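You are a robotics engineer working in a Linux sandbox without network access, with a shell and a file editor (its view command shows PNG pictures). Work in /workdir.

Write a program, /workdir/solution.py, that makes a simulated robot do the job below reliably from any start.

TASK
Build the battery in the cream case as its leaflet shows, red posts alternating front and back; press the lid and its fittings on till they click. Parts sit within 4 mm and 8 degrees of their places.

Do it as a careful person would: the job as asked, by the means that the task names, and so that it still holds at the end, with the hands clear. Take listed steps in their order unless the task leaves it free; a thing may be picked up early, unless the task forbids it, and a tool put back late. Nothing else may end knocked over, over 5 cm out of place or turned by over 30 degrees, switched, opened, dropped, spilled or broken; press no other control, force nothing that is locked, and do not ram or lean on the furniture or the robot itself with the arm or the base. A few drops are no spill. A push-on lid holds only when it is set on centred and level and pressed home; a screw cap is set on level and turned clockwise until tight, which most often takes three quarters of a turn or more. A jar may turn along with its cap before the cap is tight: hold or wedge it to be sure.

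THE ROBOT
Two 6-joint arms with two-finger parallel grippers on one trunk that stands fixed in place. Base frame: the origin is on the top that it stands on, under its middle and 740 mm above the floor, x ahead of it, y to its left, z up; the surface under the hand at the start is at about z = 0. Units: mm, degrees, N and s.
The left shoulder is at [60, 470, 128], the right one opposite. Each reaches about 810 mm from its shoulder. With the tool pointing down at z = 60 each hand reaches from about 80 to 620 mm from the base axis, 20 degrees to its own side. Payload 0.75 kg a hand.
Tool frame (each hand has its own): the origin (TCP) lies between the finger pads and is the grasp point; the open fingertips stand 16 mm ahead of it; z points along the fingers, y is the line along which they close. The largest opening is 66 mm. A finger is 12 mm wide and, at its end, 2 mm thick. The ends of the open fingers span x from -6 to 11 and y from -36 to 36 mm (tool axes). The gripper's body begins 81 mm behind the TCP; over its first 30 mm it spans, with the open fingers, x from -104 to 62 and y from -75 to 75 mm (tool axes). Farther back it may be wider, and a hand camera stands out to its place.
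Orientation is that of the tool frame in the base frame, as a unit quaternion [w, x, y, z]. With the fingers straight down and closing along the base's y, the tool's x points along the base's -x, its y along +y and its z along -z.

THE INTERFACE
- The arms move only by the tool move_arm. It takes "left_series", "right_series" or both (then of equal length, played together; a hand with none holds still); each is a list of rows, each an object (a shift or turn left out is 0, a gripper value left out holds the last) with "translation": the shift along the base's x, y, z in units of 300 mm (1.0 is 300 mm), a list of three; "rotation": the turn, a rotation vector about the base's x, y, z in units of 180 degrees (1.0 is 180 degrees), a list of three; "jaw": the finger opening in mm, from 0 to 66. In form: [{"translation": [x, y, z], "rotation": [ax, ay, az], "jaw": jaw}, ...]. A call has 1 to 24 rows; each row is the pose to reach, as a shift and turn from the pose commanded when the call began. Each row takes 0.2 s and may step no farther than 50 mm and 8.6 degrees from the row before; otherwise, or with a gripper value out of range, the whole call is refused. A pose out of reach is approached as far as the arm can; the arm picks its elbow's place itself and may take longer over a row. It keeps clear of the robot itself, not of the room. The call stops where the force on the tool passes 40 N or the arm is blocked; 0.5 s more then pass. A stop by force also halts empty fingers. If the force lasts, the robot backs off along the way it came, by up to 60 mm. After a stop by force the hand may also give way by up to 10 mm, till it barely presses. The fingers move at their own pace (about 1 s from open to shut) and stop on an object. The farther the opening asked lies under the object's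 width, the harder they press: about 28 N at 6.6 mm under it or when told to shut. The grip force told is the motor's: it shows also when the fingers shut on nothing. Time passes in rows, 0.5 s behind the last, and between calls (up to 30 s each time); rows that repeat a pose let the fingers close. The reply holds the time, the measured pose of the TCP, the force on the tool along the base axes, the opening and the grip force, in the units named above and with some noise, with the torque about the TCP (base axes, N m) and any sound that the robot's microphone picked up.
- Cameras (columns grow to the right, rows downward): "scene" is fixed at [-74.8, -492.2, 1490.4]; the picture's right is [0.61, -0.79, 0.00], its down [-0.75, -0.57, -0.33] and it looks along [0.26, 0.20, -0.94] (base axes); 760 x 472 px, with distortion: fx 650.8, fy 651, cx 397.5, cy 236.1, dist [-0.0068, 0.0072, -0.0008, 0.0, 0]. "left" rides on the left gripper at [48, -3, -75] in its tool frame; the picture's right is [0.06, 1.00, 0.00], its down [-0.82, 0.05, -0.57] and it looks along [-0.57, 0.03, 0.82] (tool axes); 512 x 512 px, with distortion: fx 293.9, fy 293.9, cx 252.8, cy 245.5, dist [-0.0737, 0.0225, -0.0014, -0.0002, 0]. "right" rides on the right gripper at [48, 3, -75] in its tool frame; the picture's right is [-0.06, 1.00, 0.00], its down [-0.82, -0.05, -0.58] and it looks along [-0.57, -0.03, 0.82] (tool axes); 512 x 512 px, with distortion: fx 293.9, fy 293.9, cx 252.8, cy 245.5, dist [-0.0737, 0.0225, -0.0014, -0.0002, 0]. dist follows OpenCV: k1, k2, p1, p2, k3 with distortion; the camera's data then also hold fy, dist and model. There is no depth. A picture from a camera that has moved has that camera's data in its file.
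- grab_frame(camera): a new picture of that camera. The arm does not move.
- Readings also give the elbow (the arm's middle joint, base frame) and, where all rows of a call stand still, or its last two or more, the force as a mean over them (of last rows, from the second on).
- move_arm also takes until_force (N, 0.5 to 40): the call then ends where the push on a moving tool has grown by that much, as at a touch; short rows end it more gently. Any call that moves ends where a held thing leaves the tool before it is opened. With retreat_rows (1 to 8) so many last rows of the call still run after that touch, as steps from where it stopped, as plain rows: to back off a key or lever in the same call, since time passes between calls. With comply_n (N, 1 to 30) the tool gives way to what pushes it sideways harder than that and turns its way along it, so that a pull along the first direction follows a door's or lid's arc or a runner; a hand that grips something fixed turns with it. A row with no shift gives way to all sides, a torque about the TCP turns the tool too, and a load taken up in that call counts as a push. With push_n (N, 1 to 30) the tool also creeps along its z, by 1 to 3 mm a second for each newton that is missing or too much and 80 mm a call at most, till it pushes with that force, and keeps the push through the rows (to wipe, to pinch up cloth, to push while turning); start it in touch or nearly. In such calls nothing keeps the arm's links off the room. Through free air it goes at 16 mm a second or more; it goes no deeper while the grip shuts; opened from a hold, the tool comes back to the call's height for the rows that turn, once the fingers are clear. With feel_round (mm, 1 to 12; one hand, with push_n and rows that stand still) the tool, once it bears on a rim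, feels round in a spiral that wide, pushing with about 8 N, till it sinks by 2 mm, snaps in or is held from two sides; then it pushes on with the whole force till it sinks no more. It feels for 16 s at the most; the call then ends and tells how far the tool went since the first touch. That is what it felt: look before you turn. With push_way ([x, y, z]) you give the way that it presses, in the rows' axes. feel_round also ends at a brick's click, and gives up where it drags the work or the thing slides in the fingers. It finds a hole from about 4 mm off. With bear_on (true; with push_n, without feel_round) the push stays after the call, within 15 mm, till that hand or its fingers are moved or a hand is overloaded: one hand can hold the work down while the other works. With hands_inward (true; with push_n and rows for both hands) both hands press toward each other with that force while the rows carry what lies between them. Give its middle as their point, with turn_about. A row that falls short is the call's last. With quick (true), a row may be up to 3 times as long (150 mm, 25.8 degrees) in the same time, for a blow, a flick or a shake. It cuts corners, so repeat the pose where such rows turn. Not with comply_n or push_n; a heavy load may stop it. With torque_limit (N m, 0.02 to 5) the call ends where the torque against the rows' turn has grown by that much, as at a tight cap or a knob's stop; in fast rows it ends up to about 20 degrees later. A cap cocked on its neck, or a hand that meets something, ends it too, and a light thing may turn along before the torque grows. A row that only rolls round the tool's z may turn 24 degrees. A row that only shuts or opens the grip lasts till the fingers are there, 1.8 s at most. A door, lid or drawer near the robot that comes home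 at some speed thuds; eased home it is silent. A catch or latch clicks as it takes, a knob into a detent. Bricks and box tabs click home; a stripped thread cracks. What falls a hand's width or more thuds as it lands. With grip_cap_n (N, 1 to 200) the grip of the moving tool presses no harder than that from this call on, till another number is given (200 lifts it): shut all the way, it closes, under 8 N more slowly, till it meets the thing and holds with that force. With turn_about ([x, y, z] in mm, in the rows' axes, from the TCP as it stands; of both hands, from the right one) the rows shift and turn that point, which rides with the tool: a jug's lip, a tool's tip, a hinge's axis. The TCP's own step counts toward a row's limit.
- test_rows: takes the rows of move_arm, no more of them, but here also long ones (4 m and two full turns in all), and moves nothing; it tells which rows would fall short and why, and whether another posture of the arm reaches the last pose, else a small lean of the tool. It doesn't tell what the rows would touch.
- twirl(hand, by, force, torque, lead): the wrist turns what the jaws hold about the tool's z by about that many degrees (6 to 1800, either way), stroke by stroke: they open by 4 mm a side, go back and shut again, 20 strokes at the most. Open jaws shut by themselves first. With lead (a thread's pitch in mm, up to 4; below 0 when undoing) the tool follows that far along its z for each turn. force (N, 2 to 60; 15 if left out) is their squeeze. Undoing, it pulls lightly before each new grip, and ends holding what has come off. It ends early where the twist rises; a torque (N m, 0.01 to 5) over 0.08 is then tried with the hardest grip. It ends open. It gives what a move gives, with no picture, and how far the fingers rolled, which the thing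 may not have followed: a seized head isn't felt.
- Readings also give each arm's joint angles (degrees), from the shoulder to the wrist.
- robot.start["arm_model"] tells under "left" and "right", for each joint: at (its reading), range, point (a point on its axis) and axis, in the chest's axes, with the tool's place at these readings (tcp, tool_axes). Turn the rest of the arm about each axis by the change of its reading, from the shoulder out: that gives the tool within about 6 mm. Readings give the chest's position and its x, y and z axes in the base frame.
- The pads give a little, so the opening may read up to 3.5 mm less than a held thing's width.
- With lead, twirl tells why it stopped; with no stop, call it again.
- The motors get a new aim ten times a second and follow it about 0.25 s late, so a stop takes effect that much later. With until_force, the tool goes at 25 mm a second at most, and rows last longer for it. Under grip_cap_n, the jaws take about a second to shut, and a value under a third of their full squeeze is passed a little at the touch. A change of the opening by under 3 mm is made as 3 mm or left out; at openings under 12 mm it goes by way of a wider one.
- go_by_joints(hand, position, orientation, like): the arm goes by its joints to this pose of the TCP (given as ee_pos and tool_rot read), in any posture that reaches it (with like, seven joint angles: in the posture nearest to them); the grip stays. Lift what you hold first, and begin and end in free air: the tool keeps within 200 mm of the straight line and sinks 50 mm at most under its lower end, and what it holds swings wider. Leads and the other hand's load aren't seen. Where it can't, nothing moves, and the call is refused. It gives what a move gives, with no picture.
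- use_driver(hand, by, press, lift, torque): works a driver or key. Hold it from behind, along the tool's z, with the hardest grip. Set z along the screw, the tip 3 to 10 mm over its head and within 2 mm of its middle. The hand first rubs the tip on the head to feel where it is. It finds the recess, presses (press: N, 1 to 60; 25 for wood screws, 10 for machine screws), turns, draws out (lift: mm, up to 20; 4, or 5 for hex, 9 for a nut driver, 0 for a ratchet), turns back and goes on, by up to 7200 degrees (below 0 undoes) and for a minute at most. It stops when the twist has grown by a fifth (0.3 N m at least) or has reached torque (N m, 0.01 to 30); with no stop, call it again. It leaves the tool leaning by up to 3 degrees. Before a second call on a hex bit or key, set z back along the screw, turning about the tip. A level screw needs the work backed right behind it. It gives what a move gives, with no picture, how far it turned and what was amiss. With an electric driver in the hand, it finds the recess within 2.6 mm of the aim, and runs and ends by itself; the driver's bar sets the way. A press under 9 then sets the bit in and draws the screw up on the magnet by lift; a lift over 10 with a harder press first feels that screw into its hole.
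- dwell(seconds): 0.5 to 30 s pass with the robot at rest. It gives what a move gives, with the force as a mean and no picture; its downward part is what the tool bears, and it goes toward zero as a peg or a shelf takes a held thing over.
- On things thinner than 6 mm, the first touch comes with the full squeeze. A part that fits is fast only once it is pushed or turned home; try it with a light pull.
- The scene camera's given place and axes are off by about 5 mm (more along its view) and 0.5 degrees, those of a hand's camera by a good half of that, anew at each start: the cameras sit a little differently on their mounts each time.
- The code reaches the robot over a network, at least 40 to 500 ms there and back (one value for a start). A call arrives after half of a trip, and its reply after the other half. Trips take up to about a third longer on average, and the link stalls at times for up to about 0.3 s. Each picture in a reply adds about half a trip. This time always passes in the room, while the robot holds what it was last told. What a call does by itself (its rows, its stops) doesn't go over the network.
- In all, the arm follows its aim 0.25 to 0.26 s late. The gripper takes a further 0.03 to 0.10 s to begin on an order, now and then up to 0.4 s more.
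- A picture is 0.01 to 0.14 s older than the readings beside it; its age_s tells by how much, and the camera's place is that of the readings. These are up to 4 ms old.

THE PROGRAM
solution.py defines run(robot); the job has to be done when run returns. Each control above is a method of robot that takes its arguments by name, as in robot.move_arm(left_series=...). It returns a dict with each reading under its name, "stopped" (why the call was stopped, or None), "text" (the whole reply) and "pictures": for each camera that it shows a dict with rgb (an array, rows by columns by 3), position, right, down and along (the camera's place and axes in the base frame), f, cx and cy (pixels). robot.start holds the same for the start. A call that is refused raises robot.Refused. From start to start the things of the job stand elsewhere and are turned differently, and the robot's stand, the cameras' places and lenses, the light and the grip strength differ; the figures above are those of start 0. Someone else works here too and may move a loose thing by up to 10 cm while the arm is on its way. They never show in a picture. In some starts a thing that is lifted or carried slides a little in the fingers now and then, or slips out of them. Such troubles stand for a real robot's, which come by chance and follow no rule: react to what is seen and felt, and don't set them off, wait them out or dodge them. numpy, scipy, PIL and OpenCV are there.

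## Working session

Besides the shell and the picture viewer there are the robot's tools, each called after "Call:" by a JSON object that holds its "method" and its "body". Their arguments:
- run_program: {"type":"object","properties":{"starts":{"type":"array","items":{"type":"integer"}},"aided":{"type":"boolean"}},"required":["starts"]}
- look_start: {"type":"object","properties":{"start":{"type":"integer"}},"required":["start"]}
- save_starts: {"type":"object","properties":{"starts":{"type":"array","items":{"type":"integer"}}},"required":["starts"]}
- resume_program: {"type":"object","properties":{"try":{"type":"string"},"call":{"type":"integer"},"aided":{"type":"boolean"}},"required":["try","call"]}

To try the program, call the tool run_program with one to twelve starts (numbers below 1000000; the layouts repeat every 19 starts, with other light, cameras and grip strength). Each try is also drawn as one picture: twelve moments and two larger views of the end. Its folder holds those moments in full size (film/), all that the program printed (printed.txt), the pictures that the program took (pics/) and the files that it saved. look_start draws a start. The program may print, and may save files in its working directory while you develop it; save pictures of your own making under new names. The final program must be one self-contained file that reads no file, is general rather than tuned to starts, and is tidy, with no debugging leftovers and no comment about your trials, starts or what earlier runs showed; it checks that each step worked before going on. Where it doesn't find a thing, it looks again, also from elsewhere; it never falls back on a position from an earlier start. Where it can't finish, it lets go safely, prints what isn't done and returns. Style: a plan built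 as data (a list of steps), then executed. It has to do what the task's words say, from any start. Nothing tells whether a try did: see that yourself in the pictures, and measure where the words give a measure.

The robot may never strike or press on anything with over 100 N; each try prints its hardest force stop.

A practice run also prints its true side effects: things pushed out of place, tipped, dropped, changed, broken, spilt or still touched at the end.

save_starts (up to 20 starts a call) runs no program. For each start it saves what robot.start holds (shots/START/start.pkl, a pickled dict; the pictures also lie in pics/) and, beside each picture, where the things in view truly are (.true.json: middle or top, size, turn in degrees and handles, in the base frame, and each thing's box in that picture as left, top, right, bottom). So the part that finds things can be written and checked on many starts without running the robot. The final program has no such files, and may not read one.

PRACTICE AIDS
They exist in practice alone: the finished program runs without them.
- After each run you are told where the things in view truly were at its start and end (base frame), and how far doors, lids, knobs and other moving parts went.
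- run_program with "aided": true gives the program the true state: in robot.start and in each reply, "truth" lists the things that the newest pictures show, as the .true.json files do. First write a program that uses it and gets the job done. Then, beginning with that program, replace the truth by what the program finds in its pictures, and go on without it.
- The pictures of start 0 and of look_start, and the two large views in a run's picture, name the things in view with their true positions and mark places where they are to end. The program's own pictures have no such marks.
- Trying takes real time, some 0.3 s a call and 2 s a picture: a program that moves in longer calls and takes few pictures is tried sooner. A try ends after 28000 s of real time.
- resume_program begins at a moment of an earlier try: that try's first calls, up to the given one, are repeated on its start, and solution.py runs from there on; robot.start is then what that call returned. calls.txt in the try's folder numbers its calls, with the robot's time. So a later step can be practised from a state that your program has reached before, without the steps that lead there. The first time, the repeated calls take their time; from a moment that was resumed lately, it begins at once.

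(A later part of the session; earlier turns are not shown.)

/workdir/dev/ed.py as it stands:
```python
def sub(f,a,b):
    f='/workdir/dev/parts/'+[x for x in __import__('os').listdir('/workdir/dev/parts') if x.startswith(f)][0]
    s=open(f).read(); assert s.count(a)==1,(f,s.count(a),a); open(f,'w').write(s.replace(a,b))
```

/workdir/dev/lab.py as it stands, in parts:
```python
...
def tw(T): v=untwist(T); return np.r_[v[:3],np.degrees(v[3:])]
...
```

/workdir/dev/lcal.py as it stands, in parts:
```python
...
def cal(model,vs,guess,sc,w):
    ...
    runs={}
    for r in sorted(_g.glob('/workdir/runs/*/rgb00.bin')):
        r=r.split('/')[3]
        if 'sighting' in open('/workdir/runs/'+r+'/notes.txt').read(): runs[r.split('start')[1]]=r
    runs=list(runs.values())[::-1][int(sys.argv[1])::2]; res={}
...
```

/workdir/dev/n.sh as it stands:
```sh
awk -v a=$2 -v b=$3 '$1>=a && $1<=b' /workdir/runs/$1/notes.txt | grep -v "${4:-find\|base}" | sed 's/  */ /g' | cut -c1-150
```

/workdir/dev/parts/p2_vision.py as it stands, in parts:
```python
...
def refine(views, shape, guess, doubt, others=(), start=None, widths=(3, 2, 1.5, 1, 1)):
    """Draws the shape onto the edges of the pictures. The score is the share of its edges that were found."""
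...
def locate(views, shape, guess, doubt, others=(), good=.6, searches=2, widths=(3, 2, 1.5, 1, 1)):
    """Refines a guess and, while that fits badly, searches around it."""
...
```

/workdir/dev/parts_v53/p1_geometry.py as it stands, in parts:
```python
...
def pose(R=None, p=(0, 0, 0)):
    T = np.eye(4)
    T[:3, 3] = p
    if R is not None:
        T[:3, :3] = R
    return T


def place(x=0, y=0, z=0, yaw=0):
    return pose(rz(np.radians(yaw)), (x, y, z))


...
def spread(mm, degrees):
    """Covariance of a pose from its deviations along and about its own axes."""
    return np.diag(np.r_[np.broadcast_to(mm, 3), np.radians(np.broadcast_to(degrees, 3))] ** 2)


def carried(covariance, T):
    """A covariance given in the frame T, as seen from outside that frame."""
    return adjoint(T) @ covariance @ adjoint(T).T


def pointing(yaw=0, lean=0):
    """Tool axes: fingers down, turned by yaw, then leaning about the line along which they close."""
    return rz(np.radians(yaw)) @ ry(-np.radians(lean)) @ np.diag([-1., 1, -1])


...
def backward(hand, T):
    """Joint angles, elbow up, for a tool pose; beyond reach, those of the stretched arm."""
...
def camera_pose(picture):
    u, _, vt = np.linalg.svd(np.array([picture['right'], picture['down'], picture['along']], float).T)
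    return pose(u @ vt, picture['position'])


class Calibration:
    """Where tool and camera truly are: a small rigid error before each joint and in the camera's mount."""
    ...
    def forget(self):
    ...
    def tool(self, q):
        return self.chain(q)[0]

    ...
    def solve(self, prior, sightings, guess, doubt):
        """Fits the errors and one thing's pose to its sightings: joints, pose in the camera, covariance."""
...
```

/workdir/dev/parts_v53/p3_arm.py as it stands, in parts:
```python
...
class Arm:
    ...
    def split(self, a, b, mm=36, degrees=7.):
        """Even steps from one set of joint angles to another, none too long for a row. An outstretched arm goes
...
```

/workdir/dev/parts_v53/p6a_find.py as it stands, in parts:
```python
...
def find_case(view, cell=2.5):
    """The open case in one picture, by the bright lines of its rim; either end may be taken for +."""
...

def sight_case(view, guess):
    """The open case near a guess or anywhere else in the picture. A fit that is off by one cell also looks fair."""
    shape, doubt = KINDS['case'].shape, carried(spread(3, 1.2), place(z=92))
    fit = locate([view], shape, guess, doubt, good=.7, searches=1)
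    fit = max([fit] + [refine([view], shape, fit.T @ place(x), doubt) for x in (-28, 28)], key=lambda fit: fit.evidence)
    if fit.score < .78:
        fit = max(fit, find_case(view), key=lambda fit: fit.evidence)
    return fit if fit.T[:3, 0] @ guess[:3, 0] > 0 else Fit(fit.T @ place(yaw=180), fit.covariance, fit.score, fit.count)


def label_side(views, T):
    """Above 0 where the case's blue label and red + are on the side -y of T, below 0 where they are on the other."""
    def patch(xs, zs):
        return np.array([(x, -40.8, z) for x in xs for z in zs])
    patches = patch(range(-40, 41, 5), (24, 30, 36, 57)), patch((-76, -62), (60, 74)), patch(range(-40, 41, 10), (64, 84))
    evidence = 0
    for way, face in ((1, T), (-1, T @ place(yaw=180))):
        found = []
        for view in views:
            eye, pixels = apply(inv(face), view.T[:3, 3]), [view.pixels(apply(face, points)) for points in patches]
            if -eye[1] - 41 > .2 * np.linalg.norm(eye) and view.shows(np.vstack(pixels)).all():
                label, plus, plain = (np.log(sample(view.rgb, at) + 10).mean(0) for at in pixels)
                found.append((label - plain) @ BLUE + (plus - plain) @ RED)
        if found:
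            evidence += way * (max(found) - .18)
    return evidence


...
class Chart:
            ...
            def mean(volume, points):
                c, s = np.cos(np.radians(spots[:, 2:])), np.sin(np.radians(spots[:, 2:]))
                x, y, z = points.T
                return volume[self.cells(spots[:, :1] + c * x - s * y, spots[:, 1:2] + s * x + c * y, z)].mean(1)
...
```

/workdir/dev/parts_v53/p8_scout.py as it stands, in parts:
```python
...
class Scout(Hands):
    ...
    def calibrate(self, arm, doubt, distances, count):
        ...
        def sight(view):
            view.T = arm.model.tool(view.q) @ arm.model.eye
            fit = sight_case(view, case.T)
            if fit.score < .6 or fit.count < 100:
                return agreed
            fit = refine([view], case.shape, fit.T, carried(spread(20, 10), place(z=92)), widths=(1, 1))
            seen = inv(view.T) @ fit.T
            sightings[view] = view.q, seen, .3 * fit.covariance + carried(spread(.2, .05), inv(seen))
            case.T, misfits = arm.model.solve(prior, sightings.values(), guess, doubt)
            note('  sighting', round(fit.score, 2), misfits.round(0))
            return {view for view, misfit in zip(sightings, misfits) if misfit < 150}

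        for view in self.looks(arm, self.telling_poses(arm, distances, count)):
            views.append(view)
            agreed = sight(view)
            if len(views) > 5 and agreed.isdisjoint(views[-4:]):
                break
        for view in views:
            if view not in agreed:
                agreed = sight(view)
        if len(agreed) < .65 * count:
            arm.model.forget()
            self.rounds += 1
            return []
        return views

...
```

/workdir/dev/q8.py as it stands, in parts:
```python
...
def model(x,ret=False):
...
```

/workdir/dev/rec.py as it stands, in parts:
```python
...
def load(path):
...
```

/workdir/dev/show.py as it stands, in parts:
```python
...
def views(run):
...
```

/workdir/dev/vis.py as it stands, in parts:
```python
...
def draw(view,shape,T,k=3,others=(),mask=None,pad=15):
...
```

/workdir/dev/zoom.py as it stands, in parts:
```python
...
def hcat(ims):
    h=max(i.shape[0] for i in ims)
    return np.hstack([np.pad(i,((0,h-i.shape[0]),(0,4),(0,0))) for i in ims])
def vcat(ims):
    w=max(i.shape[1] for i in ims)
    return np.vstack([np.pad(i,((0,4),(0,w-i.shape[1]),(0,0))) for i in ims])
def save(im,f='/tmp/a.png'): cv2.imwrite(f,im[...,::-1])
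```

```bash
cd /workdir/dev; cat > lcal2.py <<'E'
from lcal import *
import lcal
def mk(W):
  def sc(view, guess):
    shape, doubt = KINDS['case'].shape, carried(spread(3, 1.2), place(z=92))
    def best_cell(T):
        return max((refine([view], shape, T @ place(x), doubt, widths=W) for x in (0, -28, 28)), key=lambda fit: fit.evidence)
    fit = best_cell(locate([view], shape, guess, doubt, good=.7, searches=1).T)
    if fit.score < .8:
        fit = max(fit, best_cell(find_case(view).T), key=lambda fit: fit.evidence)
    return fit if fit.T[:3, 0] @ guess[:3, 0] > 0 else Fit(fit.T @ place(yaw=180), fit.covariance, fit.score, fit.count)
  return sc
def lower(sc,d):
    def f(v,g):
        r=sc(v,g); r.score+=d; return r
    return f
def one(run,extra):
    L=load('/workdir/runs/'+run+'/log.pkl'); V=views(run); model=Calibration('left',L[0][2])
    ns=[n for n in V if V[n].hand=='left'][:10]
    for n in ns:
        V[n].q=backward('left',camera_pose(V[n].picture)@inv(model.mount))
        if extra: V[n].rgb=cv2.GaussianBlur(np.array(V[n].rgb),(0,0),extra)
    guess=[T for kd,T,*_ in V[ns[0]].parts if kd=='case'][0]
    out=[]
    for sc,w in ((mk((3,2,1.5,1.5)),(1.5,1.5)),(lower(mk((3,2,1.5,1.5)),.1),(1.5,1.5)),(mk((3,2,2)),(1.5,1.5)),(lower(mk((3,2,2)),.05),(2,2))):
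        r=cal(model,[V[n] for n in ns],guess,sc,w); 
        qs=[backward('left',pose(pointing(-60,0),p)) for p in ((300,250,80),(350,100,80),(250,0,80))]
        out.append((r,np.array([model.tool(q)[:3,3] for q in qs])))
    return out
R=[['053_start142','048_start129','051_start126'],['042_start91','047_start112','043_start62']][int(sys.argv[1])]
for run in R:
  for extra in (0,.7):
    o=one(run,extra)
    if not extra: ref=o[1][1]
    print(run,extra,' | '.join('%2d %2d %.2f %.2f %5.1f d%.1f'%(*r,np.linalg.norm(e-ref,axis=1).max()) for r,e in o),flush=True)
E
(python3 lcal2.py 0 > /tmp/l0.txt 2>&1 &) ; python3 lcal2.py 1 > /tmp/l1.txt 2>&1; sleep 20; cat /tmp/l0.txt /tmp/l1.txt
```

```text
053_start142 0 10 10 0.72 0.61  14.2 d0.0 | 10 10 0.82 0.71  14.2 d0.0 | 10 10 0.83 0.76  12.0 d0.1 | 10 10 0.88 0.79   9.5 d0.4
053_start142 0.7  9  9 0.66 0.57  13.6 d0.2 |  9  9 0.76 0.67  13.6 d0.3 | 10 10 0.80 0.71  13.3 d0.1 | 10 10 0.85 0.76   9.9 d0.4
048_start129 0  9  9 0.77 0.60   4.7 d0.2 | 10 10 0.87 0.70   5.7 d0.0 | 10 10 0.82 0.77   6.0 d0.1 | 10 10 0.87 0.82   6.7 d0.7
048_start129 0.7  7  7 0.70 0.52   5.2 d1.0 | 10 10 0.80 0.62   6.7 d0.5 | 10 10 0.77 0.64   6.7 d0.4 | 10 10 0.82 0.69   7.5 d0.5
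051_start126 0  9  9 0.83 0.61  36.9 d0.0 |  9  9 0.93 0.71  36.9 d0.0 |  9  9 0.86 0.74  39.5 d0.1 |  9  9 0.91 0.79  42.9 d0.3
051_start126 0.7  9  9 0.76 0.52  47.1 d0.5 |  9  9 0.86 0.62  33.7 d0.2 |  9  9 0.84 0.65  34.3 d0.2 |  9  9 0.89 0.70  40.7 d0.2
042_start73 10 10 0.85 0.64  10.6 | 10 10 0.88 0.78  10.0 | 10 10 0.88 0.78  10.8 | 10 10 0.88 0.78   9.5
042_start65  9  9 0.81 0.52   4.2 | 10 10 0.86 0.72   8.2 | 10 10 0.86 0.72  13.3 | 10 10 0.86 0.72  26.7
042_start59 10 10 0.86 0.73   5.1 | 10 10 0.89 0.86   5.2 | 10 10 0.89 0.86   4.5 | 10 10 0.89 0.86   3.3
042_start57 10 10 0.87 0.65  29.9 | 10 10 0.89 0.79  15.5 | 10 10 0.89 0.79  15.7 | 10 10 0.89 0.79  15.5
042_start91 0  7  7 0.72 0.51   5.8 d0.3 | 10 10 0.82 0.62   7.6 d0.0 | 10 10 0.80 0.67   8.1 d0.4 | 10 10 0.85 0.72   9.4 d1.2
042_start91 0.7  6  6 0.65 0.46   5.0 d0.5 |  9  9 0.75 0.56  11.1 d0.9 | 10 10 0.74 0.61  10.6 d0.6 |  9  9 0.79 0.59  12.1 d0.5
047_start112 0 10 10 0.78 0.63   6.8 d0.0 | 10 10 0.88 0.73   6.8 d0.0 | 10 10 0.85 0.78   6.7 d0.1 | 10 10 0.90 0.83   7.5 d0.6
047_start112 0.7  8  8 0.71 0.54   6.1 d0.4 | 10 10 0.81 0.64   6.1 d0.9 | 10 10 0.79 0.68   6.8 d0.6 | 10 10 0.84 0.73   7.9 d0.4
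043_start62 0  9  9 0.85 0.57  10.9 d0.5 |  9  9 0.95 0.67  11.0 d0.0 |  9  9 0.85 0.70  11.0 d0.0 |  9 10 0.90 0.75  23.3 d0.3
043_start62 0.7  9  9 0.79 0.49  12.5 d0.7 |  9  9 0.89 0.59  12.5 d0.7 |  9  9 0.84 0.61  12.7 d0.4 |  9  9 0.89 0.66  11.6 d0.3
```

```bash
cd /workdir/dev; python3 m4.py 053 | cut -c1-200 | head -120
```

```text
== 053_start139 368 cpu {'thud': [140, 374, 1126, 1377], 'snap': 6} relays 15 push 1 sunk 21 lowered 20
    141  251 TROUBLE pack in cell 1 the pack slipped out of the fingers
    245  435 TROUBLE pack in cell 1 the pack slipped out of the fingers
    374  673 TROUBLE pack in cell 3 something is in the way of the pack
    375  675 TROUBLE pack in cell 3 the pack slipped out of the fingers
    587 1042 TROUBLE pack in cell 4 the pack is not where it was
    916 1486 TROUBLE link from cell 1 to 2 the link slipped out of the fingers
   1127 1800 TROUBLE pillar on cell 1 the pillar slipped out of the fingers
   1237 1979 TROUBLE lid the lid slipped out of the fingers
   1378 2184 TROUBLE vent strip at the + end the strip slipped out of the fingers
   1393 2204 TROUBLE vent strip at the + end the strip has fallen over
   stop 374 in row 1 (right hand): the held thing left the tool; the commanded  [263, -119, 237] [56, -3, 0, 94, 8, 71, -33]
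== 053_start140 197 cpu {'thud': [135, 584, 933, 1035], 'snap': 6} relays 10 push 2 sunk 21 lowered 20
    136  185 TROUBLE pack in cell 1 the pack slipped out of the fingers
    185  272 TROUBLE pack in cell 1 the pack slipped out of the fingers
    585  777 TROUBLE link from cell 1 to 2 the link slipped out of the fingers
    608  798 TROUBLE link from cell 1 to 2 the link is not where it was
    722  931 TROUBLE link from cell 2 to 3 no free way for the right arm
    852 1087 TROUBLE pillar on cell 1 the pillar slipped out of the fingers
    934 1183 TROUBLE lid the lid slipped out of the fingers
   1036 1299 TROUBLE vent strip at the + end the strip slipped out of the fingers
   1163 1494 TROUBLE vent strip at the - end something is in the way of the strip
   1175 1507 TROUBLE vent strip at the - end the strip is not where it was
   stop 1163 in row 2 (left hand): the force on the tool passed its limit at 46  [164, 44, 68] [69, 13, 0, 108, 23, 45, -63]
   stop 1171 in row 3 (left hand): the force on the tool passed its limit at 40  [130, 31, 55] [74, 15, 0, 108, 22, 43, -58]
== 053_start141 578 cpu {'thud': [167, 779, 935, 1066, 1192], 'snap': 6} relays 15 push 2 sunk 21 lowered 20
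    139  196 TROUBLE pack in cell 1 the pack slipped out of the fingers
    168  259 TROUBLE pack in cell 1 the pack slipped out of the fingers
    230  362 TROUBLE pack in cell 1 the case is not where it was
    413  616 TROUBLE pack in cell 2 the pack is not where it was
    780 1147 TROUBLE link from cell 1 to 2 the link slipped out of the fingers
    936 1332 TROUBLE pillar on cell 1 the pillar slipped out of the fingers
    977 1413 TROUBLE pillar on cell 1 the pillar has fallen over
   1041 1506 TROUBLE pillar on cell 6 the pillar is not where it was
   1067 1568 TROUBLE pillar on cell 6 the strip slipped out of the fingers
   1094 1614 TROUBLE pillar on cell 6 the pillar has fallen over
   1112 1647 TROUBLE pillar on cell 6 the pillar slipped out of the fingers
   1193 1773 TROUBLE lid the lid slipped out of the fingers
   stop 1111 in row 6 (right hand): the held thing left the tool; the commanded  [77, -135, 116] [70, 21, 0, 96, 29, 100, -146]
== 053_start142 91 cpu {} relays 0 push 0 sunk 0 lowered 0
== 053_start143 299 cpu {'thud': [652, 883, 1027, 1160], 'snap': 6} relays 14 push 1 sunk 23 lowered 19
    138  238 TROUBLE pack in cell 1 the pack slipped out of the fingers
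    173  320 TROUBLE pack in cell 1 the pack slipped out of the fingers
    653 1101 TROUBLE link from cell 1 to 2 the link slipped out of the fingers
    884 1464 TROUBLE pillar on cell 1 the pillar slipped out of the fingers
   1028 1725 TROUBLE lid the lid slipped out of the fingers
   1161 1945 TROUBLE vent strip at the + end the strip slipped out of the fingers
   1264 2127 TROUBLE vent strip at the - end the strip is not where it was
== 053_start144 249 cpu {'thud': [845], 'snap': 6} relays 7 push 0 sunk 23 lowered 19
    139  178 TROUBLE pack in cell 1 the pack slipped out of the fingers
    224  309 TROUBLE pack in cell 3 the pack slipped out of the fingers
    358  468 TROUBLE pack in cell 5 something is in the way of the pack
    360  472 TROUBLE pack in cell 5 the pack has slid in the fingers
    366  482 TROUBLE pack in cell 5 something is in the way of the pack
    367  484 TROUBLE pack in cell 5 the pack slipped out of the fingers
    636  805 TROUBLE link from cell 1 to 2 the link slipped out of the fingers
    747  927 TROUBLE link from cell 2 to 3 the link is not where it was
    846 1035 TROUBLE pillar on cell 1 the pillar slipped out of the fingers
    938 1134 TROUBLE lid the lid slipped out of the fingers
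   1071 1277 TROUBLE vent strip at the + end the strip slipped out of the fingers
   stop 137 in row 5 (right hand): the held thing left the tool; the commanded  [192, -56, 174] [72, 16, 0, 80, 0, 85, -111]
   stop 358 in row 6 (left hand): the held thing left the tool; the commanded p [196, -26, 110] [74, 28, 0, 73, 1, 71, -18]
   stop 366 in row 2 (left hand): the held thing left the tool; the commanded p [442, 139, 134] [41, 32, 0, 61, 0, 88, -7]
== 053_start146 149 cpu {'thud': [173, 801], 'snap': 6} relays 9 push 0 sunk 19 lowered 19
    135  172 TROUBLE pack in cell 1 the pack slipped out of the fingers
    174  215 TROUBLE pack in cell 1 the pack slipped out of the fingers
    422  509 TROUBLE link from cell 1 to 2 the link slipped out of the fingers
    620  751 TROUBLE link from cell 4 to 5 the link has fallen over
    712  876 TROUBLE pillar on cell 1 the pillar slipped out of the fingers
    802  982 TROUBLE lid the lid slipped out of the fingers
    916 1104 TROUBLE vent strip at the + end the strip slipped out of the fingers
== 053_start150 130 cpu {'thud': [556, 978], 'snap': 6} relays 7 push 0 sunk 19 lowered 19
    136  200 TROUBLE pack in cell 1 the pack slipped out of the fingers
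    174  245 TROUBLE pack in cell 1 the pack slipped out of the fingers
    451  649 TROUBLE pack in cell 6 the pack slipped out of the fingers
    557  795 TROUBLE link from cell 1 to 2 the link slipped out of the fingers
    800 1130 TROUBLE pillar on cell 1 the pillar slipped out of the fingers
    979 1413 TROUBLE lid the lid slipped out of the fingers
   1092 1552 TROUBLE vent strip at the + end the strip slipped out of the fingers
   stop 325 in row 8 (left hand): the force on the tool passed its limit at 40  [485, 18, 97] [40, 44, 0, 52, 23, 65, -55]
   stop 326 in row 7 (left hand): the force on the tool passed its limit at 40  [486, 16, 120] [40, 44, 0, 48, 22, 69, -53]
   stop 327 in row 6 (left hand): the force on the tool passed its limit at 40  [488, 15, 132] [40, 44, 0, 46, 22, 70, -53]
   stop 450 in row 7 (left hand): the held thing left the tool; the commanded p [406, 170, 219] [41, 19, 0, 65, -1, 94, -34]
```

```bash
cd /workdir/dev; python3 - <<'E'
from ed import sub
sub('p6a','''    """The open case near a guess or anywhere else in the picture. A fit that is off by one cell also looks fair."""
    shape, doubt = KINDS['case'].shape, carried(spread(3, 1.2), place(z=92))
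    fit = locate([view], shape, guess, doubt, good=.7, searches=1)
    fit = max([fit] + [refine([view], shape, fit.T @ place(x), doubt) for x in (-28, 28)], key=lambda fit: fit.evidence)
    if fit.score < .78:
        fit = max(fit, find_case(view), key=lambda fit: fit.evidence)
''','''    """The open case near a guess or anywhere else in the picture. A fit that is off by one cell also looks fair.
    Edges are judged loosely, as thin walls look thicker from afar."""
    shape, doubt = KINDS['case'].shape, carried(spread(3, 1.2), place(z=92))

    def by_cells(T):
        return [refine([view], shape, T @ place(x), doubt, widths=(3, 2, 2)) for x in (0, -28, 28)]

    fit = max(by_cells(locate([view], shape, guess, doubt, good=.7, searches=1).T), key=lambda fit: fit.evidence)
    if fit.score < .84:
        fit = max(fit, *by_cells(find_case(view).T), key=lambda fit: fit.evidence)
''')
sub('p8',"place(z=92)), widths=(1, 1))","place(z=92)), widths=(1.5, 1, 1))")
sub('p8',"if len(agreed) < .65 * count:","if len(agreed) < max(.65 * count - self.rounds / 2, count / 2):")
E
cat > lcal3.py <<'E'
from lcal import *
src=open('/workdir/dev/parts_v53/p6a_find.py').read(); src=src[src.index('def sight_case'):src.index('def label_side')].replace('def sight_case','def old_sight')
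exec(src)
def cal(model,vs,guess,doubt,sc,w):
    model.forget(); prior=model.errors,model.covariance; S={}; T=guess; agreed=set(); scores={}; mis=[]
    def sight(view):
        nonlocal T,mis
        view.T=model.tool(view.q)@model.eye
        fit=sc(view,T); scores[view]=fit.score
        if fit.score<.6 or fit.count<100: return agreed
        fit=refine([view],KINDS['case'].shape,fit.T,carried(spread(20,10),place(z=92)),widths=w)
        seen=inv(view.T)@fit.T
        S[view]=view.q,seen,.3*fit.covariance+carried(spread(.2,.05),inv(seen))
        T,mis=model.solve(prior,S.values(),guess,doubt)
        return {v for v,m in zip(S,mis) if m<150}
    for v in vs: agreed=sight(v)
    first=len(agreed)
    for v in vs:
        if v not in agreed: agreed=sight(v)
    return (first,len(agreed),np.mean([m for m in mis if m<150] or [999])),T
runs={}
for r in sorted(_g.glob('/workdir/runs/*/rgb00.bin')):
    r=r.split('/')[3]
    if 'sighting' in open('/workdir/runs/'+r+'/notes.txt').read(): runs[r.split('start')[1]]=r
for run in list(runs.values())[::-1][int(sys.argv[1])::2]:
    L=load('/workdir/runs/'+run+'/log.pkl'); V=views(run); line=run
    for hand,count,doubt in (('right',12,spread((30,30,.01),(.01,.01,15))),('left',10,spread(.05,.02))):
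        model=Calibration(hand,L[0][2])
        ns=[n for n in V if V[n].hand==hand and [T for kd,T,*_ in V[n].parts if kd=='case'][0] is not None][:count]
        for n in ns: V[n].q=backward(hand,camera_pose(V[n].picture)@inv(model.mount))
        guess=[T for kd,T,*_ in V[ns[0]].parts if kd=='case'][0]; P=[]
        for sc,w in ((old_sight,(1,1)),(sight_case,(1.5,1,1))):
            if hand=='left' and sc is old_sight: continue
            r,T=cal(model,[V[n] for n in ns],guess,doubt,sc,w); line+=' | %2d %2d %4.1f'%r
            P.append((inv(T)@model.tool(backward(hand,pose(pointing(55,0),guess[:3,3]+(0,0,110)))))[:3,3])
        if hand=='right': line+=' d%.2f'%np.linalg.norm(P[0]-P[1])
    print(line,flush=True)
E
(timeout 550 python3 lcal3.py 0 > /tmp/m0.txt 2>&1 &) ; timeout 550 python3 lcal3.py 1 > /tmp/m1.txt 2>&1; sleep 15; paste /tmp/m0.txt /tmp/m1.txt
```

```text
Traceback (most recent call last):	Traceback (most recent call last):
  File "/workdir/dev/lcal3.py", line 22, in <module>	  File "/workdir/dev/lcal3.py", line 22, in <module>
    for r in sorted(_g.glob('/workdir/runs/*/rgb00.bin')):	    for r in sorted(_g.glob('/workdir/runs/*/rgb00.bin')):
NameError: name '_g' is not defined	NameError: name '_g' is not defined
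```

```bash
cd /workdir/dev; sed -i 's/^from lcal import \*/from lcal import *\nimport glob as _g/' lcal3.py
(timeout 550 python3 lcal3.py 0 > /tmp/m0.txt 2>&1 &) ; timeout 550 python3 lcal3.py 1 > /tmp/m1.txt 2>&1; sleep 15; paste /tmp/m0.txt /tmp/m1.txt
```

```text
053_start150 | 12 12  3.6 | 12 12  3.5 d0.03 | 10 10  3.1	053_start146 | 12 12  8.1 | 12 12  8.1 d0.00 | 10 10  9.5
053_start144 | 12 12 12.0 | 12 12 12.1 d0.03 | 10 10 17.2	053_start143 | 12 12 10.2 | 11 11 11.0 d0.13 | 10 10  3.2
053_start142 | 12 12  3.6 | 10 10  3.2 d0.09 | 10 10 17.8	053_start141 | 12 12  3.3 | 11 11  3.2 d0.05 | 10 10 13.2
053_start140 | 12 12  9.0 | 12 12  8.0 d0.03 | 10 10 16.3	053_start139 | 12 12  4.4 | 12 12  4.4 d0.01 | 10 10 12.6
051_start156 | 12 12  3.7 | 12 12  4.4 d0.01 | 10 10  9.2	051_start138 | 12 12  2.4 | 12 12  2.3 d0.01 | 10 10  8.8
051_start136 | 12 12  6.0 | 12 12  6.5 d0.04 |  9 10 18.8	051_start135 | 12 12  9.8 | 12 12  9.8 d0.00 | 10 10 13.8
051_start133 | 12 12  4.1 | 12 12  4.1 d0.01 | 10 10 12.3	051_start132 | 12 12  3.4 | 11 11  3.3 d0.08 | 10 10  5.1
051_start131 | 12 12  4.9 | 11 11  4.8 d0.07 | 10 10  4.1	051_start128 | 12 12  2.8 | 12 12  2.9 d0.01 | 10 10  7.9
051_start126 | 10 12 20.9 | 11 11 15.2 d0.08 |  9  9 32.2	051_start124 | 11 12  3.9 | 11 12  3.8 d0.01 | 10 10  7.0
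049_start137 | 12 12  4.7 | 12 12  4.7 d0.00 | 10 10  8.4	049_start134 | 12 12  2.2 | 11 11  2.1 d0.02 | 10 10  6.5
049_start130 | 11 11  7.3 | 11 11  7.3 d0.01 | 10 10 11.0	048_start129 | 12 12  2.6 | 12 12  2.6 d0.01 | 10 10  5.2
048_start127 | 12 12  6.1 | 12 12  4.5 d0.11 | 10 10 12.7	049_start125 | 12 12  2.0 | 12 12  2.0 d0.01 | 10 10  2.3
049_start123 | 12 12  3.7 | 11 11  3.8 d0.03 | 10 10 10.1	049_start122 | 12 12  2.6 | 10 11  2.7 d0.05 | 10 10 13.4
048_start121 | 12 12 13.9 | 12 12 14.7 d0.03 | 10 10 13.6	048_start120 | 11 11  5.9 | 11 11  6.2 d0.04 | 10 10  6.9
047_start119 | 12 12  2.7 | 12 12  2.6 d0.01 | 10 10 10.5	047_start117 | 12 12 11.5 | 12 12 11.3 d0.00 | 10 10  6.6
047_start116 | 12 12  2.3 | 12 12  2.3 d0.00 | 10 10  6.0	047_start115 | 12 12  4.1 | 12 12  4.1 d0.00 | 10 10  6.3
047_start114 | 12 12  8.3 | 12 12  6.6 d0.12 |  9 10 16.1	047_start113 | 12 12  2.0 | 11 11  2.0 d0.06 | 10 10  5.5
047_start112 | 12 12  8.2 | 12 12  8.1 d0.01 | 10 10  5.9	047_start111 | 11 11  4.3 | 11 11  4.3 d0.00 | 10 10 13.1
047_start109 | 12 12  2.3 | 11 11  2.3 d0.06 | 10 10  7.3	047_start107 | 12 12  1.9 | 12 12  1.9 d0.00 | 10 10  6.2
045_start118 | 12 12  6.4 | 12 12  4.4 d0.08 | 10 10  8.8	045_start110 | 12 12  2.2 | 11 11  2.3 d0.04 | 10 10  5.7
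045_start108 | 12 12  2.8 | 12 12  2.9 d0.03 | 10 10  3.0	045_start106 | 12 12  2.2 | 12 12  2.3 d0.01 | 10 10  2.7
045_start105 | 12 12  7.7 | 12 12  7.7 d0.02 | 10 10  3.6	045_start104 | 12 12  4.1 | 12 12  4.1 d0.01 | 10 10 11.5
045_start103 | 12 12  2.2 | 10 11  2.2 d0.04 |  9  9  3.6	045_start102 | 12 12  4.4 | 12 12  4.3 d0.03 | 10 10  5.3
045_start101 | 12 12  8.0 | 12 12  8.0 d0.02 | 10 10 15.8	045_start100 | 12 12  8.1 | 12 12  8.0 d0.01 | 10 10 14.1
044_start9 | 12 12 14.6 | 12 12  4.8 d0.17 | 10 10  9.4	044_start8 | 12 12  6.1 | 12 12  6.0 d0.01 |  9  9  7.6
044_start5 | 12 12  3.8 | 12 12  3.6 d0.01 | 10 10  9.9	044_start3 | 12 12  1.4 | 12 12  1.4 d0.00 | 10 10  7.6
044_start2 | 12 12  2.8 | 12 12  2.8 d0.00 | 10 10  7.6	044_start14 | 12 12  3.6 | 11 11  3.7 d0.09 | 10 10  6.0
044_start12 | 12 12  2.4 | 11 11  2.4 d0.04 | 10 10  9.1	044_start10 | 11 11  5.6 | 11 11  5.9 d0.01 | 10 10  4.1
044_start1 | 12 12  3.9 | 12 12  4.0 d0.01 | 10 10  3.6	044_start0 | 12 12  3.1 | 12 12  3.1 d0.01 | 10 10  6.9
043_start78 | 12 12  7.5 | 12 12  3.4 d0.07 | 10 10  5.1	043_start77 | 12 12  2.3 | 11 11  2.1 d0.03 | 10 10  4.9
043_start76 | 12 12 13.6 | 12 12 13.7 d0.01 | 10 10 22.0	043_start71 | 12 12  4.0 | 11 11  4.2 d0.07 | 10 10  6.8
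043_start69 | 12 12  5.4 | 12 12  5.4 d0.00 | 10 10 10.6	043_start67 | 12 12 13.1 | 12 12 13.1 d0.00 | 10 10  2.9
043_start66 | 12 12  3.2 | 12 12  3.2 d0.01 | 10 10 12.7	043_start64 | 12 12  2.4 | 12 12  2.4 d0.01 | 10 10  7.9
043_start62 | 12 12  4.5 | 12 12  4.6 d0.01 |  9 10  9.2	042_start91 | 12 12  2.7 | 11 11  2.9 d0.05 | 10 10  7.6
043_start87 | 12 12  3.1 | 12 12  3.0 d0.01 | 10 10  4.3	042_start82 | 12 12  3.1 | 12 12  3.4 d0.03 |  9  9  2.5
042_start75 | 12 12  3.0 | 11 11  3.1 d0.08 | 10 10  5.3	042_start74 | 12 12  2.9 | 11 11  2.9 d0.05 | 10 10  4.1
042_start73 | 11 12  1.9 | 12 12  1.8 d0.01 | 10 10 10.6	042_start70 | 12 12 21.4 | 12 12 19.4 d0.21 |  9  9  4.5
	042_start60 | 12 12  2.0 | 12 12  2.0 d0.00 | 10 10  6.5
	042_start58 | 12 12  1.8 | 10 10  1.6 d0.09 | 10 10  3.8
```

```bash
cd /workdir/dev; cat > lcal4.py <<'E'
from show import *
ims=[]
for run in ('053_start142','042_start58','045_start103','053_start143','049_start122'):
    V=views(run)
    ns=[n for n in V if V[n].hand=='right' and [T for kd,T,*_ in V[n].parts if kd=='case'][0] is not None][:12]
    for n in ns:
        v=V[n]; case=[T for kd,T,*_ in v.parts if kd=='case'][0]
        f=sight_case(v,case); d=tw(inv(case)@f.T)
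        if abs(d[0])>15 and n!=ns[0]:
            doubt=carried(spread(3, 1.2), place(z=92))
            print(run,n,d,[(round(g.score,2),g.count) for W in ((3,2,2),(3,2,1.5,1,1)) for g in [refine([v],KINDS['case'].shape,T,doubt,widths=W) for T in (f.T,case)]])
            ims.append(draw(v,[(KINDS['case'].shape,f.T)],1,crop=False)[:400])
save(vcat([hcat(ims[i:i+3]) for i in range(0,min(len(ims),6),3)]))
E
python3 lcal4.py
```

```text
053_start142 19 [27.49 -0.13  0.15 -0.11  0.18 -0.08] [(np.float64(0.85), 326), (np.float64(0.91), 288), (np.float64(0.8), 326), (np.float64(0.91), 288)]
053_start142 21 [28.05 -0.13 -0.3  -0.09 -0.05 -0.01] [(np.float64(0.86), 385), (np.float64(0.91), 326), (np.float64(0.8), 385), (np.float64(0.9), 326)]
042_start58 8 [28.72  1.02  1.   -0.03  0.29  0.11] [(np.float64(0.86), 332), (np.float64(0.93), 292), (np.float64(0.85), 332), (np.float64(0.93), 292)]
042_start58 12 [28.05 -0.41 -0.14 -0.14  0.08 -0.04] [(np.float64(0.88), 368), (np.float64(0.93), 332), (np.float64(0.83), 368), (np.float64(0.93), 332)]
053_start143 19 [27.64  0.64 -0.56  0.29  0.14  0.05] [(np.float64(0.83), 366), (np.float64(0.92), 306), (np.float64(0.74), 366), (np.float64(0.9), 306)]
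```

View /tmp/a.png

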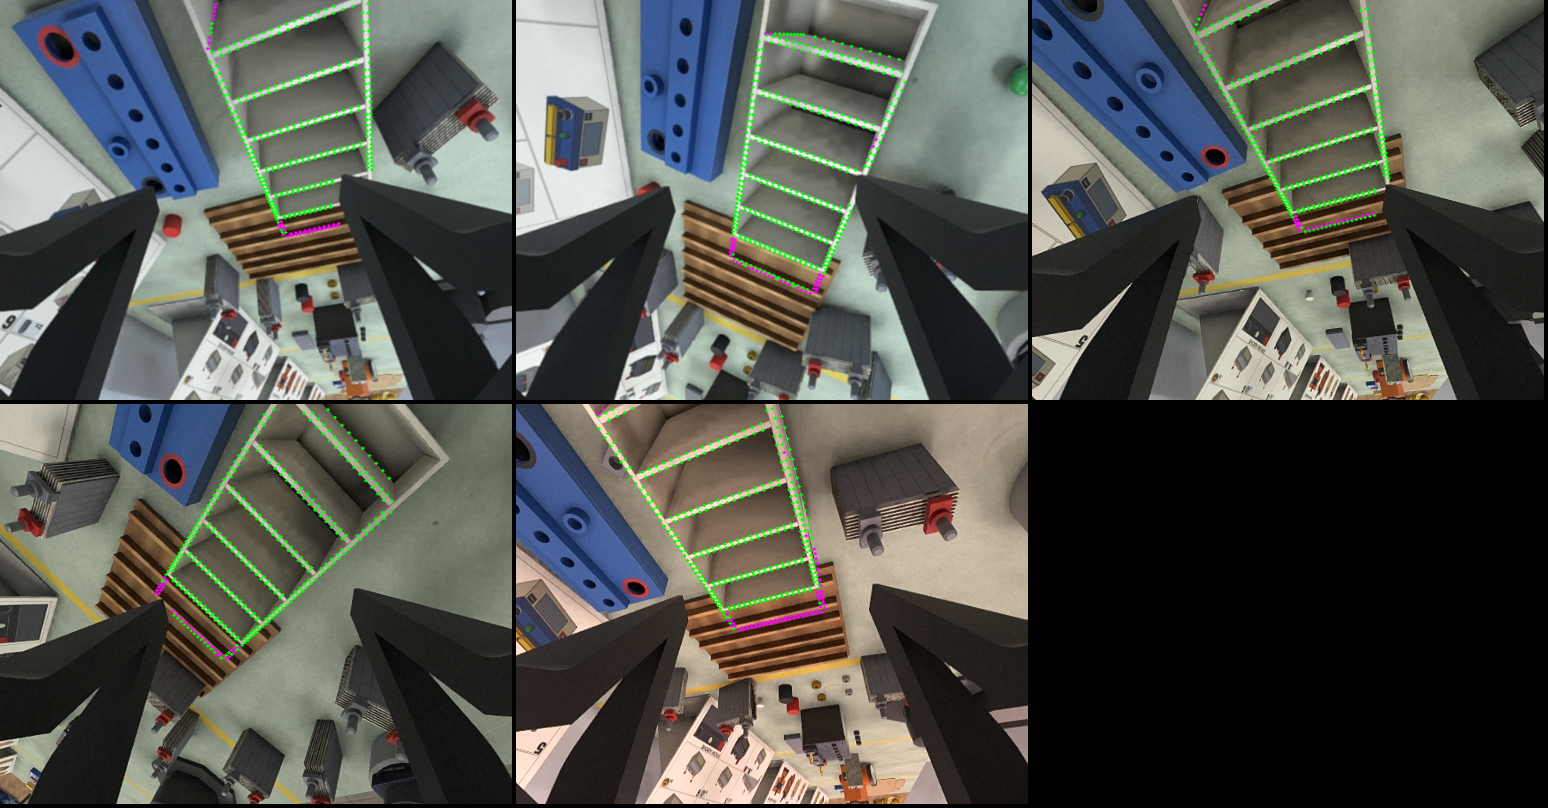

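```bash
cd /workdir/dev; python3 - <<'E'
from ed import sub
sub('p6a','''    def by_cells(T):
        return [refine([view], shape, T @ place(x), doubt, widths=(3, 2, 2)) for x in (0, -28, 28)]

    fit = max(by_cells(locate([view], shape, guess, doubt, good=.7, searches=1).T), key=lambda fit: fit.evidence)
    if fit.score < .84:
        fit = max(fit, *by_cells(find_case(view).T), key=lambda fit: fit.evidence)
''','''    def best_near(T, *rivals):
        fits = [refine([view], shape, T @ place(x), doubt, widths=(3, 2, 2)) for x in (0, -28, 28)]
        return max(*fits, *rivals, key=lambda fit: fit.score * min(fit.count, 250))

    fit = best_near(locate([view], shape, guess, doubt, good=.7, searches=1).T)
    if fit.score < .84:
        fit = best_near(find_case(view).T, fit)
''')
E
sed -i "s/if hand=='left' and sc is old_sight: continue/if sc is old_sight: continue/; s/if hand=='right': line+=.*/pass/" lcal3.py
(timeout 550 python3 lcal3.py 0 > /tmp/m0.txt 2>&1 &) ; timeout 550 python3 lcal3.py 1 > /tmp/m1.txt 2>&1; sleep 15; paste /tmp/m0.txt /tmp/m1.txt
```

```text
053_start150 | 12 12  3.5 | 10 10  3.1	053_start146 | 11 11  8.3 |  9  9  9.3
053_start144 | 10 10 13.1 | 10 10 17.2	053_start143 | 11 11 12.4 |  8  8  2.0
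053_start142 | 11 11  3.7 |  8  8 19.2	053_start141 |  9  9  3.3 |  9  9 13.7
053_start140 | 10 10  4.1 |  9  9 15.8	053_start139 | 10 10  3.1 | 10 10 12.6
051_start156 |  9  9  2.1 |  8  8 10.3	051_start138 | 10 10  2.4 | 10 10  8.8
051_start136 | 10 10  6.8 |  9  9 20.0	051_start135 | 11 11  9.5 | 10 10 13.8
051_start133 | 12 12  4.1 |  9  9 13.0	051_start132 | 10 10  3.6 | 10 10  5.1
051_start131 | 12 12  4.7 | 10 10  4.1	051_start128 | 10 10  3.2 | 10 10  7.9
051_start126 | 10 10 25.6 |  8  8 47.2	051_start124 |  8 10  2.8 |  8  8  6.0
049_start137 |  9  9  4.5 |  8  8  6.4	049_start134 | 11 11  2.2 |  9  9  6.9
049_start130 | 10 10  7.7 |  8  8 12.0	048_start129 | 11 11  2.6 | 10 10  5.2
048_start127 | 12 12  4.5 | 10 10 12.7	049_start125 | 11 11  2.1 | 10 10  2.3
049_start123 | 11 11  3.9 | 10 10 10.1	049_start122 |  9  9  2.8 |  9  9 13.9
048_start121 | 10 10  6.1 |  9  9 13.1	048_start120 |  9  9  4.8 |  9  9  7.8
047_start119 | 11 11  2.7 | 10 10 10.5	047_start117 | 12 12 11.3 |  8  8  7.3
047_start116 | 10 10  2.3 | 10 10  6.0	047_start115 | 12 12  4.1 |  8  8  4.7
047_start114 | 12 12  6.6 |  8  9 16.2	047_start113 | 11 11  2.1 |  9  9  5.7
047_start112 | 11 11  8.6 | 10 10  5.9	047_start111 | 10 10  4.6 |  9  9 13.8
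047_start109 | 11 11  2.4 |  9  9  7.7	047_start107 | 11 11  2.0 |  8  9  6.3
045_start118 |  9  9  4.5 |  8  8  6.0	045_start110 | 10 10  1.8 | 10 10  5.7
045_start108 | 10 10  3.2 |  9  9  3.1	045_start106 | 11 11  2.5 | 10 10  2.7
045_start105 | 11 11  8.1 |  8  8  2.3	045_start104 | 12 12  4.1 |  8  8 11.6
045_start103 |  9  9  2.1 |  8  8  3.8	045_start102 | 12 12  4.3 |  7  8  5.0
045_start101 | 11 11  8.2 |  9  9 17.8	045_start100 | 12 12  8.0 | 10 10 14.1
044_start9 | 12 12  4.8 |  9  9  9.9	044_start8 |  9  9  5.7 |  8  8  8.5
044_start5 | 11 11  3.8 | 10 10  9.9	044_start3 | 12 12  1.4 |  8  8  9.1
044_start2 | 10 10  2.9 | 10 10  7.6	044_start14 |  9  9  2.8 | 10 10  6.0
044_start12 | 10 10  2.5 | 10 10  9.1	044_start10 |  8  8  4.1 |  8  8  3.5
044_start1 | 11 11  4.2 |  8  8  3.1	044_start0 | 12 12  3.1 |  9  9  7.5
043_start78 | 10 10  3.6 | 10 10  5.1	043_start77 | 11 11  2.3 |  9  9  3.0
043_start76 | 12 12 13.7 |  9  9 23.0	043_start71 | 10 10  4.8 |  9  9  7.1
043_start69 | 11 11  5.2 |  9  9 10.7	043_start67 | 11 11 13.9 |  8  8  2.3
043_start66 | 12 12  3.2 |  9  9 12.3	043_start64 | 11 11  2.5 |  8  8  8.9
043_start62 | 11 11  4.9 |  9 10  9.2	042_start91 | 12 12  2.9 |  9  9  8.0
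043_start87 | 10 10  2.8 | 10 10  4.3	042_start82 | 11 11  3.6 |  8  8  2.5
042_start75 | 11 11  3.2 |  9  9  5.6	042_start74 |  8  8  2.2 |  9  9  3.8
042_start73 | 11 11  1.8 |  8  8 13.5	042_start70 | 12 12 19.4 |  9  9 19.5
042_start65 |  9  9  2.3 |  9  9 16.7	042_start60 | 10 10  1.9 |  9  9  7.1
042_start59 | 11 11  4.0 | 10 10  5.2	042_start58 | 11 11  1.9 |  7  7  2.8
042_start57 | 12 12  2.7 |  9  9 16.7	
```

```bash
cd /workdir/dev; python3 - <<'E'
from ed import sub
sub('p6a',"key=lambda fit: fit.score * min(fit.count, 250))","key=lambda fit: (fit.score - .6) * fit.count)")
E
(timeout 550 python3 lcal3.py 0 > /tmp/m0.txt 2>&1 &) ; timeout 550 python3 lcal3.py 1 > /tmp/m1.txt 2>&1; sleep 15; cat /tmp/m0.txt /tmp/m1.txt | awk '{print $4,$8}' | sort | uniq -c; cat /tmp/m0.txt /tmp/m1.txt | awk '$4<12 || $8<10'
```

```text
      6 11 10
     68 12 10
      5 12 9
053_start142 | 11 11  3.7 | 10 10 17.8
051_start126 | 12 12 20.9 |  9  9 32.2
049_start130 | 11 11  7.3 | 10 10 11.0
049_start123 | 11 11  3.8 | 10 10 10.1
045_start103 | 12 12  2.1 |  9  9  3.6
048_start120 | 11 11  6.2 | 10 10  6.9
047_start111 | 11 11  4.3 | 10 10 13.1
044_start8 | 12 12  6.0 |  9  9  7.6
044_start10 | 11 11  5.9 | 10 10  4.1
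042_start82 | 12 12  3.4 |  9  9  2.5
042_start70 | 12 12 19.4 |  9  9  4.5
```

```bash
cd /workdir/dev; cp -r parts parts_v54; ./n.sh 053_start140 1120 1200 | cut -c1-220 | head -70; python3 show.py 053_start140 1140 1150 1158 1162 1166 1175
```

```text
1121 1416 lowered 0.73 [ 0.22 0.43 1.82 0.09 -0.49 -0.11] [0.2, 1.0, 3.6] None
1122 1417 press 12 [5.0, 8.5, 11.7] [-0.15 0.07 1.2 0.16 0. -0.03] 2
1123 1418 press 19 [5.2, 8.1, 19.3] [-0.19 0.12 1.1 -0. 0. -0.08] 3
1128 1423 inspect 0.79 87 0.00 [ 0.39 0.13 -0.38 -0.01 0.02 -0.56]
1128 1423 STEP 16 vent strip at the - end cpu 156
1128 1423 push strip [ 208.82 -120.99 -0.23 -0.43 -0.33 89.46] [ 201.5 -175.14 20.95] [202.57 -60.14 20.95] 145.0
1143 1465 relay strip [209.73 -23.24 -0.23 -0.43 -0.33 89.46] left 18 160 [152. 24. 0. 0. 0. 60.]
1147 1475 otherwise strip 0.83 98 0.51 162 180
1147 1475 confirm strip 0.83 98 0.83 98 [ 5.28 -12.68 -0.27 -0.29 -0.01 -2.03]
1149 1477 otherwise strip 0.77 190 0.38 254 90
1149 1477 confirm strip 0.77 190 0.69 92 [-0.6 -0.15 -0.56 -0.27 0.06 -0.02]
1156 1485 otherwise strip 0.58 92 0.11 42 90
1156 1485 confirm strip 0.58 92 0.58 92 [-0.32 -0.08 -0.67 0.03 -0.02 -0.06]
1159 1489 landing False [152. 24. 0. 0. 0. 60.]
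1161 1491 landing False [152. 24. 0. 0. 0. 60.]
1163 1494 TROUBLE vent strip at the - end something is in the way of the strip
1165 1497 anchor jump [ 1.06 -0.24 -0.11 -0.09 0.18 0.12] 1497.1
1165 1497 landing True [120. 8. 0. 0. 0. 60.]
1167 1499 landing False [120. 8. 0. 0. 0. 60.]
1174 1507 anchor jump [ 5.03 -1.46 3.77 0.32 0.48 -0.43] 1507.2
1175 1507 otherwise strip 0.15 94 0.26 138 180
1175 1507 confirm strip 0.15 94 0.14 94 [-0.75 0.19 -0.01 0.04 -0.01 -1.41]
1175 1507 TROUBLE vent strip at the - end the strip is not where it was
1191 1526 direct [135.68 39.58 -0.22 -0.5 -0.34 58.22] 0.1 180
1194 1531 otherwise strip 0.7 118 0.53 178 180
1194 1531 confirm strip 0.7 118 0.7 118 [ 0.52 0.09 -0.19 0.07 -0.03 0.28]
1196 1534 otherwise strip 0.77 234 0.33 312 90
1196 1534 confirm strip 0.77 234 0.82 118 [ 0.17 0.15 -0.36 0.39 -0.24 -0.38]
```

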